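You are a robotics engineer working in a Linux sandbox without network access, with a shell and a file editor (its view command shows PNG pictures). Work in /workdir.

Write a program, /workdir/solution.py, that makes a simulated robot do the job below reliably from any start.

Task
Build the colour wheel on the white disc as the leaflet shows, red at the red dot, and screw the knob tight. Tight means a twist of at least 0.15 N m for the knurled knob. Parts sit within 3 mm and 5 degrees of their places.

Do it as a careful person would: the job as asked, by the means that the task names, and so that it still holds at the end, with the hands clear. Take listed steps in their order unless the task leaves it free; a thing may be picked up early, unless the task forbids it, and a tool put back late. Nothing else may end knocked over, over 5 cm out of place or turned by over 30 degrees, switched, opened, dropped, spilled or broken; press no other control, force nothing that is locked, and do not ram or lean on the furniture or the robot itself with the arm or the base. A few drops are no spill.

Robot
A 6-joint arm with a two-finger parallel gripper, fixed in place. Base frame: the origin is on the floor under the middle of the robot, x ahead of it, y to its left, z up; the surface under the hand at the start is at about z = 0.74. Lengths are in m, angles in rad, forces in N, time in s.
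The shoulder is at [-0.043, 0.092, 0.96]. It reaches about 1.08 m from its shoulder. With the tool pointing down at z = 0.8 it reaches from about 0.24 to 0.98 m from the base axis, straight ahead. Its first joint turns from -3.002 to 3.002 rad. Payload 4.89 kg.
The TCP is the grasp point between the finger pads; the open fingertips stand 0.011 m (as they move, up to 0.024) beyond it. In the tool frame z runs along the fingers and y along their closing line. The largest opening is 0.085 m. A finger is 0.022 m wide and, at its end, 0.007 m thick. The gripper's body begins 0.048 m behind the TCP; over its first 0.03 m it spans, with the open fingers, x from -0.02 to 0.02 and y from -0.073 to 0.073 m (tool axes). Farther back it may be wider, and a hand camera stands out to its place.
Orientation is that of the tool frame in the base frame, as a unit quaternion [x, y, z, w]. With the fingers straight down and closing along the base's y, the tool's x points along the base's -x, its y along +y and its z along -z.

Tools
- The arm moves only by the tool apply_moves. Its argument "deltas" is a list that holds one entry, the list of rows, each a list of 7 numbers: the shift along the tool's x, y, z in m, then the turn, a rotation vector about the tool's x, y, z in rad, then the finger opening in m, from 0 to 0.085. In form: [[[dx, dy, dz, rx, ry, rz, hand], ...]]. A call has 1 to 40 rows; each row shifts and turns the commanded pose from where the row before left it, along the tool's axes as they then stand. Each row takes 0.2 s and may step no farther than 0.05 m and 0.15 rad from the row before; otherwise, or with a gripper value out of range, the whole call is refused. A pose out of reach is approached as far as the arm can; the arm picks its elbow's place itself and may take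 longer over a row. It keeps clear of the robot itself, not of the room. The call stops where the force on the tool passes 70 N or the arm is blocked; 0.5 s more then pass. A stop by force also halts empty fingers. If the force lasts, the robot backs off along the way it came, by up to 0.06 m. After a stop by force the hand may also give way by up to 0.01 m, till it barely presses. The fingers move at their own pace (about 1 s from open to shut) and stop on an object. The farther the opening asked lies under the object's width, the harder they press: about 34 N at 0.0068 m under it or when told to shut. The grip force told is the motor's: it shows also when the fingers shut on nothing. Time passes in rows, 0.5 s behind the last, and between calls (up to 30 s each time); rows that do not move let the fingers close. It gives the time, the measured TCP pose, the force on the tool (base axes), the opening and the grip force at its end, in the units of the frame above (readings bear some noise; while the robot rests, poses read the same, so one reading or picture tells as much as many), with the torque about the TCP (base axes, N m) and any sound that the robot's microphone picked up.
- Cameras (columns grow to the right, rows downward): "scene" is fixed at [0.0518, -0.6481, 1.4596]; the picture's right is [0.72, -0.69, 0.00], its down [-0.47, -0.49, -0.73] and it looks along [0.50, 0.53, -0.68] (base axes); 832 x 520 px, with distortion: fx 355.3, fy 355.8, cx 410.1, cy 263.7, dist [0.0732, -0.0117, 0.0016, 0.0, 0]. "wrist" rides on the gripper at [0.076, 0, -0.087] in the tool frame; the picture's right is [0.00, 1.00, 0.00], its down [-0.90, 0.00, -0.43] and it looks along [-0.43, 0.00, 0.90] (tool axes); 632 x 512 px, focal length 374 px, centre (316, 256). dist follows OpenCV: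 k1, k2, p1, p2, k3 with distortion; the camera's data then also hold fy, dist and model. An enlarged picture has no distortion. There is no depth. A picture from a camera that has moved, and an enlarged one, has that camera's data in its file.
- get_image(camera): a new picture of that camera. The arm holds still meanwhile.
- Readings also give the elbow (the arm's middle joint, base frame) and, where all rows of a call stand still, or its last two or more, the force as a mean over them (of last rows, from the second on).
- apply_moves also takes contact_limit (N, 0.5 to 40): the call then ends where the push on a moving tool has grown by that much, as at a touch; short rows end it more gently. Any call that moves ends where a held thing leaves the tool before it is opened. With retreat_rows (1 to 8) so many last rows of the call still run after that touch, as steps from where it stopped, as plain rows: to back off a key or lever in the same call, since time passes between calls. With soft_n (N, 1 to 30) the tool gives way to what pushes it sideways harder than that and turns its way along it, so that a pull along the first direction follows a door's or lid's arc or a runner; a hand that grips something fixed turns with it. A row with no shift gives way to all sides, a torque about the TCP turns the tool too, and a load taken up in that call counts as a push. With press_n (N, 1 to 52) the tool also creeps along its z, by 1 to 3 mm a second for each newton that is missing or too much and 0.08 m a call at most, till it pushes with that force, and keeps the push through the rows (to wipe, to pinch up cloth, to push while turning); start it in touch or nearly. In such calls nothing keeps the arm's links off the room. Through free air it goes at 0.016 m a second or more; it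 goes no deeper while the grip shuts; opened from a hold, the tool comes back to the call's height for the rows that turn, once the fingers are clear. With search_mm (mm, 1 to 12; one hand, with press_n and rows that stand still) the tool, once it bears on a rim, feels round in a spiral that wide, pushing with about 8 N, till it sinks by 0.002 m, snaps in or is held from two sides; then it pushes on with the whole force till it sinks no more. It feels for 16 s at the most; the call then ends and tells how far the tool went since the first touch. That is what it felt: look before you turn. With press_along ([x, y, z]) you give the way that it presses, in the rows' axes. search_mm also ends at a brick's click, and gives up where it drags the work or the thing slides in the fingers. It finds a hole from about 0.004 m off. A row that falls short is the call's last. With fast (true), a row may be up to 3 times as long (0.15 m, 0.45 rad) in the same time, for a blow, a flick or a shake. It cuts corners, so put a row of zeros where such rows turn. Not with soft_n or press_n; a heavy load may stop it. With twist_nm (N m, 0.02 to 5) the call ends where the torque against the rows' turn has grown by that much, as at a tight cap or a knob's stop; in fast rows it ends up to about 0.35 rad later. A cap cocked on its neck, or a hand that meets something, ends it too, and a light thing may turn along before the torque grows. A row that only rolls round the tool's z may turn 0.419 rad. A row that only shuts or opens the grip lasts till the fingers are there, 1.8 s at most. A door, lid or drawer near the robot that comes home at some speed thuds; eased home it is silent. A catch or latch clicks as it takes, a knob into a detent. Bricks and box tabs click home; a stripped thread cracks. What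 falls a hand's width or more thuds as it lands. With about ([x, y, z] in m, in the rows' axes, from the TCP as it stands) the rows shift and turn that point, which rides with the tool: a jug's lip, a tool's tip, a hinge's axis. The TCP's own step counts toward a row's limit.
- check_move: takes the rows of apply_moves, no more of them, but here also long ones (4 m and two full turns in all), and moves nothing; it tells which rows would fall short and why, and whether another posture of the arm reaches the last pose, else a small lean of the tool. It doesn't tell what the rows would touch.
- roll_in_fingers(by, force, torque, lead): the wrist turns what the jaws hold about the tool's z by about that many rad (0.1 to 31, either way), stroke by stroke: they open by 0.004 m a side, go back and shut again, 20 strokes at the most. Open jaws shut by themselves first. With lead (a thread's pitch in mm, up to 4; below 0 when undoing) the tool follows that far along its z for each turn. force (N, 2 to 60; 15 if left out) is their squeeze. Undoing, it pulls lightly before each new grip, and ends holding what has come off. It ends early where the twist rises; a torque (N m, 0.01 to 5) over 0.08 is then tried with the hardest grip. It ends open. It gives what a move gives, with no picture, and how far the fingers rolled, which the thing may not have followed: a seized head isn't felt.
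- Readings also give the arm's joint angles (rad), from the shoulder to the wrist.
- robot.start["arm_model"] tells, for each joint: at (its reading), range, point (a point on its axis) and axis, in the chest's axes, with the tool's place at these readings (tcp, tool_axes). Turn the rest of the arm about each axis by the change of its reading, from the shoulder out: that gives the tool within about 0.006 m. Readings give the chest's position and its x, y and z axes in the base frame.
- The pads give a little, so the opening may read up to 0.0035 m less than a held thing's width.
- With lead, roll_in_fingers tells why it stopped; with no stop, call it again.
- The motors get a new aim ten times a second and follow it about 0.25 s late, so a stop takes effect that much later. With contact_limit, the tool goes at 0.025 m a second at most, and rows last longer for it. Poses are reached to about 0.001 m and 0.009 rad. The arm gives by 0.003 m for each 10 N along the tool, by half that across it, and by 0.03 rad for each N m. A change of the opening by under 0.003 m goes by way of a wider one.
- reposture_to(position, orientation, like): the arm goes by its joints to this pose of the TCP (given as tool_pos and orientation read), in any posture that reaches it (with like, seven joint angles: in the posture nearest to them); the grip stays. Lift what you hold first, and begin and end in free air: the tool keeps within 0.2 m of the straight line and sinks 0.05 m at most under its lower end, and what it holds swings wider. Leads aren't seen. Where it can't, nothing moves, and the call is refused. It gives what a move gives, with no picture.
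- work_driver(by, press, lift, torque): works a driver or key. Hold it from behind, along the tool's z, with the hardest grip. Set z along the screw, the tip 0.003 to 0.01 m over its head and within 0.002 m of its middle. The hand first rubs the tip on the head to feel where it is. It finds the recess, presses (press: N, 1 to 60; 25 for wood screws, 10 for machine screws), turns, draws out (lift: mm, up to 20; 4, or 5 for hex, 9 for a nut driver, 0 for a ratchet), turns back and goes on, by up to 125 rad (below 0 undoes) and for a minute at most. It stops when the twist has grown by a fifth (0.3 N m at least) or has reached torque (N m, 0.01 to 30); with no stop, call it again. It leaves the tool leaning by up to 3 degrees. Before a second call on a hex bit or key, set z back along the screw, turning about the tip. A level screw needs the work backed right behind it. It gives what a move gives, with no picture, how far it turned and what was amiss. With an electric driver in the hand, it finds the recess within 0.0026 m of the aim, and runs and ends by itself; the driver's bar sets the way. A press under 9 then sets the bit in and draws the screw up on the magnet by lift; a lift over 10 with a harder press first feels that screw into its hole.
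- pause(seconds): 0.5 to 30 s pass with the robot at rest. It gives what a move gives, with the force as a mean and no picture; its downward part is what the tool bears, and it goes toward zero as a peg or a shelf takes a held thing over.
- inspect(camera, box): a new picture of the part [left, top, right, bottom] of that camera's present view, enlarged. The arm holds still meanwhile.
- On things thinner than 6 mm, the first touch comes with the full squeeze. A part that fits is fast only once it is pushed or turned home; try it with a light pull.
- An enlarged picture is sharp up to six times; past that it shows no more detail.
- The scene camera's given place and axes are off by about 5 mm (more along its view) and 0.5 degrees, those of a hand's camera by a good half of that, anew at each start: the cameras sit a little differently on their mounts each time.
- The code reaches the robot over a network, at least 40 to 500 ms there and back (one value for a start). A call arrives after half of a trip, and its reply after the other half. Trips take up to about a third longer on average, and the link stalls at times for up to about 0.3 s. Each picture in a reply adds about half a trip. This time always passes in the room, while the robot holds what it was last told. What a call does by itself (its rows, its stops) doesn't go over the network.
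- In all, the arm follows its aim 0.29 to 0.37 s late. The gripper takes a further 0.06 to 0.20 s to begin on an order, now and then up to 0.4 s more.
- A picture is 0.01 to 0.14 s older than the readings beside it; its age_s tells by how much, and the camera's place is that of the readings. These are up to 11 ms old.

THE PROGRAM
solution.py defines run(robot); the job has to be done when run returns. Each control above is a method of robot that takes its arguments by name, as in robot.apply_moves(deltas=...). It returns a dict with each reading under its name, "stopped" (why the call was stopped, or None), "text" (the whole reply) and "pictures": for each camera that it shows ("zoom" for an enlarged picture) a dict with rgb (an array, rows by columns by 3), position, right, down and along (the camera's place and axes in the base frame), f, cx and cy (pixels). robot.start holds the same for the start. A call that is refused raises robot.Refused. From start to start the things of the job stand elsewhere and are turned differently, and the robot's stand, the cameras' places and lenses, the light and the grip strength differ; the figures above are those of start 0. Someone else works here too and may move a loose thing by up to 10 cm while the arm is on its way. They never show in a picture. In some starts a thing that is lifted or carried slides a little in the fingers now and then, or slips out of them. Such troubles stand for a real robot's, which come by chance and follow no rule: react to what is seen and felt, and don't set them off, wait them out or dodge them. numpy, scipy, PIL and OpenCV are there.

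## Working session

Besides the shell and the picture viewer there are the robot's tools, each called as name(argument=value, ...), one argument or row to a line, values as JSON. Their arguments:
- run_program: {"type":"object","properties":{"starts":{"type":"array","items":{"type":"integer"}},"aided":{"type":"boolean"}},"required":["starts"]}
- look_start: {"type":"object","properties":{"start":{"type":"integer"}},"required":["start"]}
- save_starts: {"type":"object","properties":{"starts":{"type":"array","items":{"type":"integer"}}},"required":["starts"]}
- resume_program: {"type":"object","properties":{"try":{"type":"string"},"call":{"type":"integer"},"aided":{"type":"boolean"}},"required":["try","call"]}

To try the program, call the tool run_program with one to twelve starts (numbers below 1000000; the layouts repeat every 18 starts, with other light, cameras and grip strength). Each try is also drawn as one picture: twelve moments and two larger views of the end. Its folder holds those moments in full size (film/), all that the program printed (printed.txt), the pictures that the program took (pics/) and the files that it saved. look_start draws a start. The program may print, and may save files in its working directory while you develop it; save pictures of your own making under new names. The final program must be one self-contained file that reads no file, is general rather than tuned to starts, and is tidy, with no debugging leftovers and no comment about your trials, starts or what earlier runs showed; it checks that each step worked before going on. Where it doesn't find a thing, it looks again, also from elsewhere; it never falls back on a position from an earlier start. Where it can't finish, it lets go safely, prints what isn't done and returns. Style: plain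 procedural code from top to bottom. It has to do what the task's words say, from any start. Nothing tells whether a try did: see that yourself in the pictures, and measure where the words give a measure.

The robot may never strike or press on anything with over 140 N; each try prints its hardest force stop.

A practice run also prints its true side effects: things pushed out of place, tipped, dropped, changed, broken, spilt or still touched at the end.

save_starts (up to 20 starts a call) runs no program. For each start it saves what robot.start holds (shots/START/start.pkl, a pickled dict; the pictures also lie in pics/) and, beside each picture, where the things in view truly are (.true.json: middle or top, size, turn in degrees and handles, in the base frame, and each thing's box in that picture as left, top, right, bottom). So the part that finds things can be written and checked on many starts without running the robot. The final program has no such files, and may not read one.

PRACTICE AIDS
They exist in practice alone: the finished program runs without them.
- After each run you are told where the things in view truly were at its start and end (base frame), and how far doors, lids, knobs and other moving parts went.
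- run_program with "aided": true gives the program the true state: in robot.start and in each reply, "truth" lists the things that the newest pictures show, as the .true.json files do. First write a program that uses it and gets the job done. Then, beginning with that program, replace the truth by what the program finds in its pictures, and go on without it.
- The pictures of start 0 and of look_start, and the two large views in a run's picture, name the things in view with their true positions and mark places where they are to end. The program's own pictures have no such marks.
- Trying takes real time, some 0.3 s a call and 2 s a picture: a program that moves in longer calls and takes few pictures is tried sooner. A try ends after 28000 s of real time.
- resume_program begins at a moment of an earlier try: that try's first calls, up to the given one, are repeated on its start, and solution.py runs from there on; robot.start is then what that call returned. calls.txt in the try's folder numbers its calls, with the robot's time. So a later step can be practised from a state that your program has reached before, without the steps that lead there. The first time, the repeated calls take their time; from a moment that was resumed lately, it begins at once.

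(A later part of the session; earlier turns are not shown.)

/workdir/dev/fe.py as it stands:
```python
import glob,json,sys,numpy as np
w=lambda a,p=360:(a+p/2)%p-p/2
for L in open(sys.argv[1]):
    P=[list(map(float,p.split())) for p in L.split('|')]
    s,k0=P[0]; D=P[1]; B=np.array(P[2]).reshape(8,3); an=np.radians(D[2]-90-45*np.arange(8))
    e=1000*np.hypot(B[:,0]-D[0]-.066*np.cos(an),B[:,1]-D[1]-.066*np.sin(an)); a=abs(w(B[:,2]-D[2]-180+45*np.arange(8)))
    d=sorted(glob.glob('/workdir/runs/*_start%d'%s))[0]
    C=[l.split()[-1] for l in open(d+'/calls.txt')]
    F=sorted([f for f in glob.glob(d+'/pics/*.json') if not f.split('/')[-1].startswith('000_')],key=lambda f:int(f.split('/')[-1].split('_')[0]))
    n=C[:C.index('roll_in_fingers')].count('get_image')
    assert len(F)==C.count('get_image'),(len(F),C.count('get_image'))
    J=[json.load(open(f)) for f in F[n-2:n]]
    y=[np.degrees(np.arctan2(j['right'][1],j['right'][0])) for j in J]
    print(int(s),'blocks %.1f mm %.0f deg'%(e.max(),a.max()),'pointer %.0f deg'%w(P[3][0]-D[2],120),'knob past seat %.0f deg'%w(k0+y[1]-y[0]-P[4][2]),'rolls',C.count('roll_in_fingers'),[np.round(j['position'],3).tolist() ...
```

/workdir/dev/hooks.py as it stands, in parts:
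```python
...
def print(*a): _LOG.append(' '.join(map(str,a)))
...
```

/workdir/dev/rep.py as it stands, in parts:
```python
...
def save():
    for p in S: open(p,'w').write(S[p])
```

run_program(
  starts=[3011,3012,3013,3014,3015,3016,3017,3018,3019],
)

```text
start 3011: the program ran to its end; ended at 769 s after 274 calls; force stops 0; side effects: none; picture: runs/049_start3011/film.png
truly, at the start (base frame, m): wheel disc middle [0.746, 0.342, 0.773], turned -50.0 degrees; red colour block middle [0.817, 0.14, 0.748], turned -41.0 degrees; orange colour block middle [0.659, 0.515, 0.748], turned -50.0 degrees; yellow colour block middle [1.024, 0.218, 0.748], turned -54.0 degrees; green colour block middle [0.401, 0.216, 0.748], turned -67.0 degrees; teal colour block middle [0.668, 0.107, 0.748], turned 65.0 degrees; blue colour block middle [0.56, 0.621, 0.748], turned 84.0 degrees; purple colour block middle [0.494, 0.497, 0.748], turned 71.0 degrees; pink colour block middle [0.919, 0.11, 0.748], turned -123.0 degrees; three-armed pointer middle [0.538, 0.224, 0.747], turned 44.0 degrees; knurled knob middle [0.652, 0.199, 0.748], turned 180.0 degrees
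truly, at the end (base frame, m): wheel disc middle [0.745, 0.342, 0.773], turned -50.0 degrees; red colour block middle [0.695, 0.3, 0.77], turned 130.0 degrees; orange colour block middle [0.679, 0.348, 0.77], turned 85.0 degrees; yellow colour block middle [0.703, 0.393, 0.77], turned 40.0 degrees; green colour block middle [0.751, 0.408, 0.77], turned -5.0 degrees; teal colour block middle [0.795, 0.385, 0.77], turned -50.0 degrees; blue colour block middle [0.811, 0.337, 0.77], turned -95.0 degrees; purple colour block middle [0.788, 0.292, 0.77], turned -141.0 degrees; pink colour block middle [0.74, 0.277, 0.77], turned 175.0 degrees; three-armed pointer middle [0.758, 0.338, 0.786], turned 70.0 degrees; knurled knob middle [0.745, 0.342, 0.801], turned 178.0 degrees; leaflet middle [0.925, 0.53, 0.873], turned -45.0 degrees
the wheel is built and the knob is tight

start 3012: the program ran to its end; ended at 864 s after 291 calls; force stops 0; side effects: none; picture: runs/049_start3012/film.png
truly, at the start (base frame, m): wheel disc middle [0.793, 0.378, 0.773], turned 47.0 degrees; red colour block middle [0.877, 0.181, 0.748], turned 130.0 degrees; orange colour block middle [0.645, 0.551, 0.748], turned 154.0 degrees; yellow colour block middle [1.068, 0.278, 0.748], turned -123.0 degrees; green colour block middle [0.501, 0.546, 0.748], turned 38.0 degrees; teal colour block middle [0.665, 0.182, 0.748], turned 37.0 degrees; blue colour block middle [0.615, 0.675, 0.748], turned -72.0 degrees; purple colour block middle [0.585, 0.416, 0.748], turned 134.0 degrees; pink colour block middle [0.955, 0.252, 0.748], turned -60.0 degrees; three-armed pointer middle [0.574, 0.257, 0.747], turned 167.0 degrees; knurled knob middle [0.817, 0.13,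 0.748], turned -114.0 degrees
truly, at the end (base frame, m): wheel disc middle [0.793, 0.378, 0.773], turned 47.0 degrees; red colour block middle [0.841, 0.333, 0.77], turned -133.0 degrees; orange colour block middle [0.795, 0.312, 0.77], turned -178.0 degrees; yellow colour block middle [0.748, 0.33, 0.77], turned 137.0 degrees; green colour block middle [0.727, 0.375, 0.77], turned 92.0 degrees; teal colour block middle [0.744, 0.423, 0.77], turned 47.0 degrees; blue colour block middle [0.79, 0.444, 0.77], turned 2.0 degrees; purple colour block middle [0.838, 0.426, 0.77], turned -43.0 degrees; pink colour block middle [0.859, 0.381, 0.77], turned -88.0 degrees; three-armed pointer middle [0.78, 0.375, 0.786], turned -73.0 degrees; knurled knob middle [0.793, 0.378, 0.801], turned -119.0 degrees; leaflet middle [0.961, 0.565, 0.873], turned -45.0 degrees; thumb nut middle [1.061, 0.078, 0.748], turned -45.0 degrees
the wheel is built and the knob is tight

start 3013: the program ran to its end; ended at 714 s after 268 calls; force stops 0; side effects: none; picture: runs/049_start3013/film.png
truly, at the start (base frame, m): wheel disc middle [0.735, 0.34, 0.773], turned -45.0 degrees; red colour block middle [0.812, 0.168, 0.748], turned 113.0 degrees; orange colour block middle [0.603, 0.479, 0.748], turned -29.0 degrees; yellow colour block middle [0.942, 0.283, 0.748], turned -42.0 degrees; green colour block middle [0.436, 0.485, 0.748], turned 73.0 degrees; teal colour block middle [0.736, 0.062, 0.748], turned 121.0 degrees; blue colour block middle [0.686, 0.558, 0.748], turned -44.0 degrees; purple colour block middle [0.482, 0.283, 0.748], turned 52.0 degrees; pink colour block middle [0.913, 0.21, 0.748], turned -45.0 degrees; three-armed pointer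 middle [0.571, 0.192, 0.747], turned 24.0 degrees; knurled knob middle [0.864, 0.093, 0.748], turned -37.0 degrees
truly, at the end (base frame, m): wheel disc middle [0.735, 0.34, 0.773], turned -45.0 degrees; red colour block middle [0.688, 0.293, 0.77], turned 135.0 degrees; orange colour block middle [0.669, 0.339, 0.77], turned 90.0 degrees; yellow colour block middle [0.688, 0.386, 0.77], turned 45.0 degrees; green colour block middle [0.735, 0.406, 0.77], turned 0.0 degrees; teal colour block middle [0.781, 0.386, 0.77], turned -45.0 degrees; blue colour block middle [0.8, 0.34, 0.77], turned -90.0 degrees; purple colour block middle [0.781, 0.293, 0.77], turned -135.0 degrees; pink colour block middle [0.735, 0.274, 0.77], turned -180.0 degrees; three-armed pointer middle [0.725, 0.33, 0.786], turned -44.0 degrees; knurled knob middle [0.735, 0.34, 0.801], turned -43.0 degrees; leaflet middle [0.905, 0.551, 0.873], turned -45.0 degrees
the wheel is built and the knob is tight

start 3014: the program ran to its end; ended at 819 s after 281 calls; force stops 0; side effects: none; picture: runs/049_start3014/film.png
truly, at the start (base frame, m): wheel disc middle [0.685, -0.223, 0.773], turned -83.0 degrees; red colour block middle [0.503, -0.48, 0.748], turned -108.0 degrees; orange colour block middle [0.697, -0.005, 0.748], turned 103.0 degrees; yellow colour block middle [0.774, -0.469, 0.748], turned -85.0 degrees; green colour block middle [0.508, 0.045, 0.748], turned -123.0 degrees; teal colour block middle [0.415, -0.284, 0.748], turned -40.0 degrees; blue colour block middle [0.81, 0.048, 0.748], turned -108.0 degrees; purple colour block middle [0.608, -0.023, 0.748], turned -79.0 degrees; pink colour block middle [0.64, -0.448, 0.748], turned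 -175.0 degrees; three-armed pointer middle [0.388, -0.126, 0.747], turned 116.0 degrees; knurled knob middle [0.508, -0.161, 0.748], turned 37.0 degrees
truly, at the end (base frame, m): wheel disc middle [0.685, -0.223, 0.773], turned -83.0 degrees; red colour block middle [0.619, -0.231, 0.77], turned 97.0 degrees; orange colour block middle [0.633, -0.182, 0.77], turned 52.0 degrees; yellow colour block middle [0.677, -0.157, 0.77], turned 7.0 degrees; green colour block middle [0.726, -0.171, 0.77], turned -38.0 degrees; teal colour block middle [0.751, -0.215, 0.77], turned -83.0 degrees; blue colour block middle [0.737, -0.263, 0.77], turned -128.0 degrees; purple colour block middle [0.693, -0.288, 0.77], turned -173.0 degrees; pink colour block middle [0.645, -0.275, 0.77], turned 142.0 degrees; three-armed pointer middle [0.69, -0.211, 0.786], turned 157.0 degrees; knurled knob middle [0.685, -0.223, 0.801], turned 12.0 degrees; leaflet middle [0.929, -0.23, 0.873], turned -90.0 degrees
the wheel is built and the knob is tight

start 3015: the program ran to its end; ended at 806 s after 290 calls; force stops 0; side effects: none; picture: runs/049_start3015/film.png
truly, at the start (base frame, m): wheel disc middle [0.301, 0.788, 0.773], turned -3.0 degrees; red colour block middle [0.619, 0.684, 0.748], turned 38.0 degrees; orange colour block middle [0.066, 0.78, 0.748], turned 44.0 degrees; yellow colour block middle [0.673, 0.813, 0.748], turned 5.0 degrees; green colour block middle [0.207, 0.565, 0.748], turned -59.0 degrees; teal colour block middle [0.483, 0.546, 0.748], turned 63.0 degrees; blue colour block middle [0.049, 0.907, 0.748], turned 97.0 degrees; purple colour block middle [0.12, 0.663, 0.748], turned -13.0 degrees; pink colour block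 middle [0.549, 0.826, 0.748], turned 167.0 degrees; three-armed pointer middle [0.335, 0.545, 0.747], turned -142.0 degrees; knurled knob middle [0.504, 0.725, 0.748], turned 9.0 degrees
truly, at the end (base frame, m): wheel disc middle [0.301, 0.787, 0.773], turned -4.0 degrees; red colour block middle [0.297, 0.721, 0.77], turned 176.0 degrees; orange colour block middle [0.251, 0.743, 0.77], turned 132.0 degrees; yellow colour block middle [0.235, 0.791, 0.77], turned 87.0 degrees; green colour block middle [0.257, 0.836, 0.77], turned 42.0 degrees; teal colour block middle [0.305, 0.853, 0.77], turned -3.0 degrees; blue colour block middle [0.35, 0.831, 0.77], turned -49.0 degrees; purple colour block middle [0.366, 0.783, 0.77], turned -93.0 degrees; pink colour block middle [0.344, 0.738, 0.77], turned -139.0 degrees; three-armed pointer middle [0.29, 0.794, 0.786], turned -124.0 degrees; knurled knob middle [0.301, 0.787, 0.801], turned -7.0 degrees; leaflet middle [0.348, 1.03, 0.873], turned 1.0 degrees
the wheel is built and the knob is tight

start 3016: the program ran to its end; ended at 883 s after 301 calls; force stops 0; side effects: none; picture: runs/049_start3016/film.png
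truly, at the start (base frame, m): wheel disc middle [0.781, 0.478, 0.773], turned -45.0 degrees; red colour block middle [0.847, 0.143, 0.748], turned 25.0 degrees; orange colour block middle [0.555, 0.222, 0.748], turned 150.0 degrees; yellow colour block middle [1.011, 0.26, 0.748], turned -133.0 degrees; green colour block middle [0.523, 0.399, 0.748], turned -24.0 degrees; teal colour block middle [0.721, 0.142, 0.748], turned 138.0 degrees; blue colour block middle [0.619, 0.699, 0.748], turned -61.0 degrees; purple colour block middle [0.504, 0.529, 0.748], turned -166.0 degrees; pink colour block middle [0.972, 0.395, 0.748], turned -1.0 degrees; three-armed pointer middle [0.655, 0.334, 0.747], turned -156.0 degrees; knurled knob middle [0.827, 0.254, 0.748], turned 149.0 degrees
truly, at the end (base frame, m): wheel disc middle [0.781, 0.478, 0.773], turned -45.0 degrees; red colour block middle [0.734, 0.432, 0.77], turned 135.0 degrees; orange colour block middle [0.715, 0.478, 0.77], turned 90.0 degrees; yellow colour block middle [0.734, 0.525, 0.77], turned 45.0 degrees; green colour block middle [0.781, 0.544, 0.77], turned 0.0 degrees; teal colour block middle [0.827, 0.525, 0.77], turned -45.0 degrees; blue colour block middle [0.847, 0.478, 0.77], turned -90.0 degrees; purple colour block middle [0.827, 0.432, 0.77], turned -135.0 degrees; pink colour block middle [0.781, 0.413, 0.77], turned -180.0 degrees; three-armed pointer middle [0.777, 0.491, 0.786], turned -165.0 degrees; knurled knob middle [0.781, 0.478, 0.801], turned 151.0 degrees; leaflet middle [0.96, 0.636, 0.873], turned -45.0 degrees
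the wheel is built and the knob is tight

start 3017: the program ran to its end; ended at 726 s after 253 calls; force stops 0; side effects: none; picture: runs/049_start3017/film.png
truly, at the start (base frame, m): wheel disc middle [0.691, -0.183, 0.773], turned -91.0 degrees; red colour block middle [0.597, -0.364, 0.748], turned -97.0 degrees; orange colour block middle [0.767, -0.001, 0.748], turned -127.0 degrees; yellow colour block middle [0.592, -0.515, 0.748], turned -32.0 degrees; green colour block middle [0.488, 0.028, 0.748], turned -123.0 degrees; teal colour block middle [0.416, -0.166, 0.748], turned 83.0 degrees; blue colour block middle [0.727, 0.125, 0.748], turned -29.0 degrees; purple colour block middle [0.606, -0.001, 0.748], turned -73.0 degrees; pink colour block middle [0.69, -0.413, 0.748], turned -78.0 degrees; three-armed pointer middle [0.505, -0.205, 0.747], turned 90.0 degrees; knurled knob middle [0.468, -0.358, 0.748], turned -176.0 degrees
truly, at the end (base frame, m): wheel disc middle [0.69, -0.182, 0.773], turned -91.0 degrees; red colour block middle [0.625, -0.181, 0.77], turned 89.0 degrees; orange colour block middle [0.644, -0.135, 0.77], turned 45.0 degrees; yellow colour block middle [0.691, -0.116, 0.77], turned 0.0 degrees; green colour block middle [0.738, -0.136, 0.77], turned -45.0 degrees; teal colour block middle [0.757, -0.182, 0.77], turned -91.0 degrees; blue colour block middle [0.737, -0.229, 0.77], turned -136.0 degrees; purple colour block middle [0.69, -0.247, 0.77], turned 180.0 degrees; pink colour block middle [0.643, -0.228, 0.77], turned 134.0 degrees; three-armed pointer middle [0.697, -0.193, 0.786], turned 29.0 degrees; knurled knob middle [0.69, -0.182, 0.801], turned -166.0 degrees; leaflet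 middle [0.929, -0.18, 0.873], turned -90.0 degrees
the wheel is built and the knob is tight

start 3018: the program ran to its end; ended at 838 s after 307 calls; force stops 0; side effects: none; picture: runs/049_start3018/film.png
truly, at the start (base frame, m): wheel disc middle [0.347, 0.719, 0.773], turned 4.0 degrees; red colour block middle [0.522, 0.543, 0.748], turned 72.0 degrees; orange colour block middle [0.151, 0.667, 0.748], turned -15.0 degrees; yellow colour block middle [0.638, 0.852, 0.748], turned 40.0 degrees; green colour block middle [0.127, 0.475, 0.748], turned 32.0 degrees; teal colour block middle [0.388, 0.465, 0.748], turned 81.0 degrees; blue colour block middle [0.062, 0.878, 0.748], turned -80.0 degrees; purple colour block middle [0.017, 0.616, 0.748], turned 92.0 degrees; pink colour block middle [0.568, 0.756, 0.748], turned 171.0 degrees; three-armed pointer middle [0.266, 0.495, 0.747], turned -80.0 degrees; knurled knob middle [0.589, 0.554, 0.748], turned -5.0 degrees; brass spacer middle [0.745, 0.57, 0.746], turned -5.0 degrees
truly, at the end (base frame, m): wheel disc middle [0.346, 0.719, 0.773], turned 4.0 degrees; red colour block middle [0.351, 0.653, 0.77], turned -176.0 degrees; orange colour block middle [0.303, 0.669, 0.77], turned 139.0 degrees; yellow colour block middle [0.28, 0.714, 0.77], turned 94.0 degrees; green colour block middle [0.296, 0.762, 0.77], turned 49.0 degrees; teal colour block middle [0.341, 0.784, 0.77], turned 4.0 degrees; blue colour block middle [0.389, 0.768, 0.77], turned -41.0 degrees; purple colour block middle [0.412, 0.723, 0.77], turned -86.0 degrees; pink colour block middle [0.396, 0.675, 0.77], turned -131.0 degrees; three-armed pointer middle [0.335, 0.724, 0.786], turned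 -116.0 degrees; knurled knob middle [0.346, 0.719, 0.801], turned -5.0 degrees; leaflet middle [0.345, 0.965, 0.873], turned -1.0 degrees
the yellow part slipped out of the fingers
the wheel is built and the knob is tight

start 3019: the program ran to its end; ended at 681 s after 257 calls; force stops 0; side effects: none; picture: runs/049_start3019/film.png
truly, at the start (base frame, m): wheel disc middle [0.66, -0.13, 0.773], turned -90.0 degrees; red colour block middle [0.506, -0.418, 0.748], turned -27.0 degrees; orange colour block middle [0.674, 0.051, 0.748], turned -82.0 degrees; yellow colour block middle [0.79, -0.443, 0.748], turned -180.0 degrees; green colour block middle [0.553, 0.072, 0.748], turned 59.0 degrees; teal colour block middle [0.389, -0.281, 0.748], turned -132.0 degrees; blue colour block middle [0.767, 0.064, 0.748], turned -146.0 degrees; purple colour block middle [0.449, 0.031, 0.748], turned 173.0 degrees; pink colour block middle [0.567, -0.31, 0.748], turned 68.0 degrees; three-armed pointer middle [0.382, -0.146, 0.747], turned -41.0 degrees; knurled knob middle [0.66, -0.383, 0.748], turned -42.0 degrees; leaflet middle [0.929, -0.13, 0.873], turned -90.0 degrees
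truly, at the end (base frame, m): wheel disc middle [0.659, -0.129, 0.773], turned -90.0 degrees; red colour block middle [0.593, -0.129, 0.77], turned 90.0 degrees; orange colour block middle [0.612, -0.083, 0.77], turned 45.0 degrees; yellow colour block middle [0.659, -0.063, 0.77], turned 0.0 degrees; green colour block middle [0.706, -0.082, 0.77], turned -45.0 degrees; teal colour block middle [0.725, -0.129, 0.77], turned -90.0 degrees; blue colour block middle [0.706, -0.176, 0.77], turned -135.0 degrees; purple colour block middle [0.659, -0.195, 0.77], turned 180.0 degrees; pink colour block middle [0.612, -0.176, 0.77], turned 135.0 degrees; three-armed pointer middle [0.646, -0.128, 0.786], turned -90.0 degrees; knurled knob middle [0.659, -0.129, 0.801], turned -56.0 degrees; leaflet middle [0.929, -0.13, 0.873], turned -90.0 degrees
the wheel is built and the knob is tight
```

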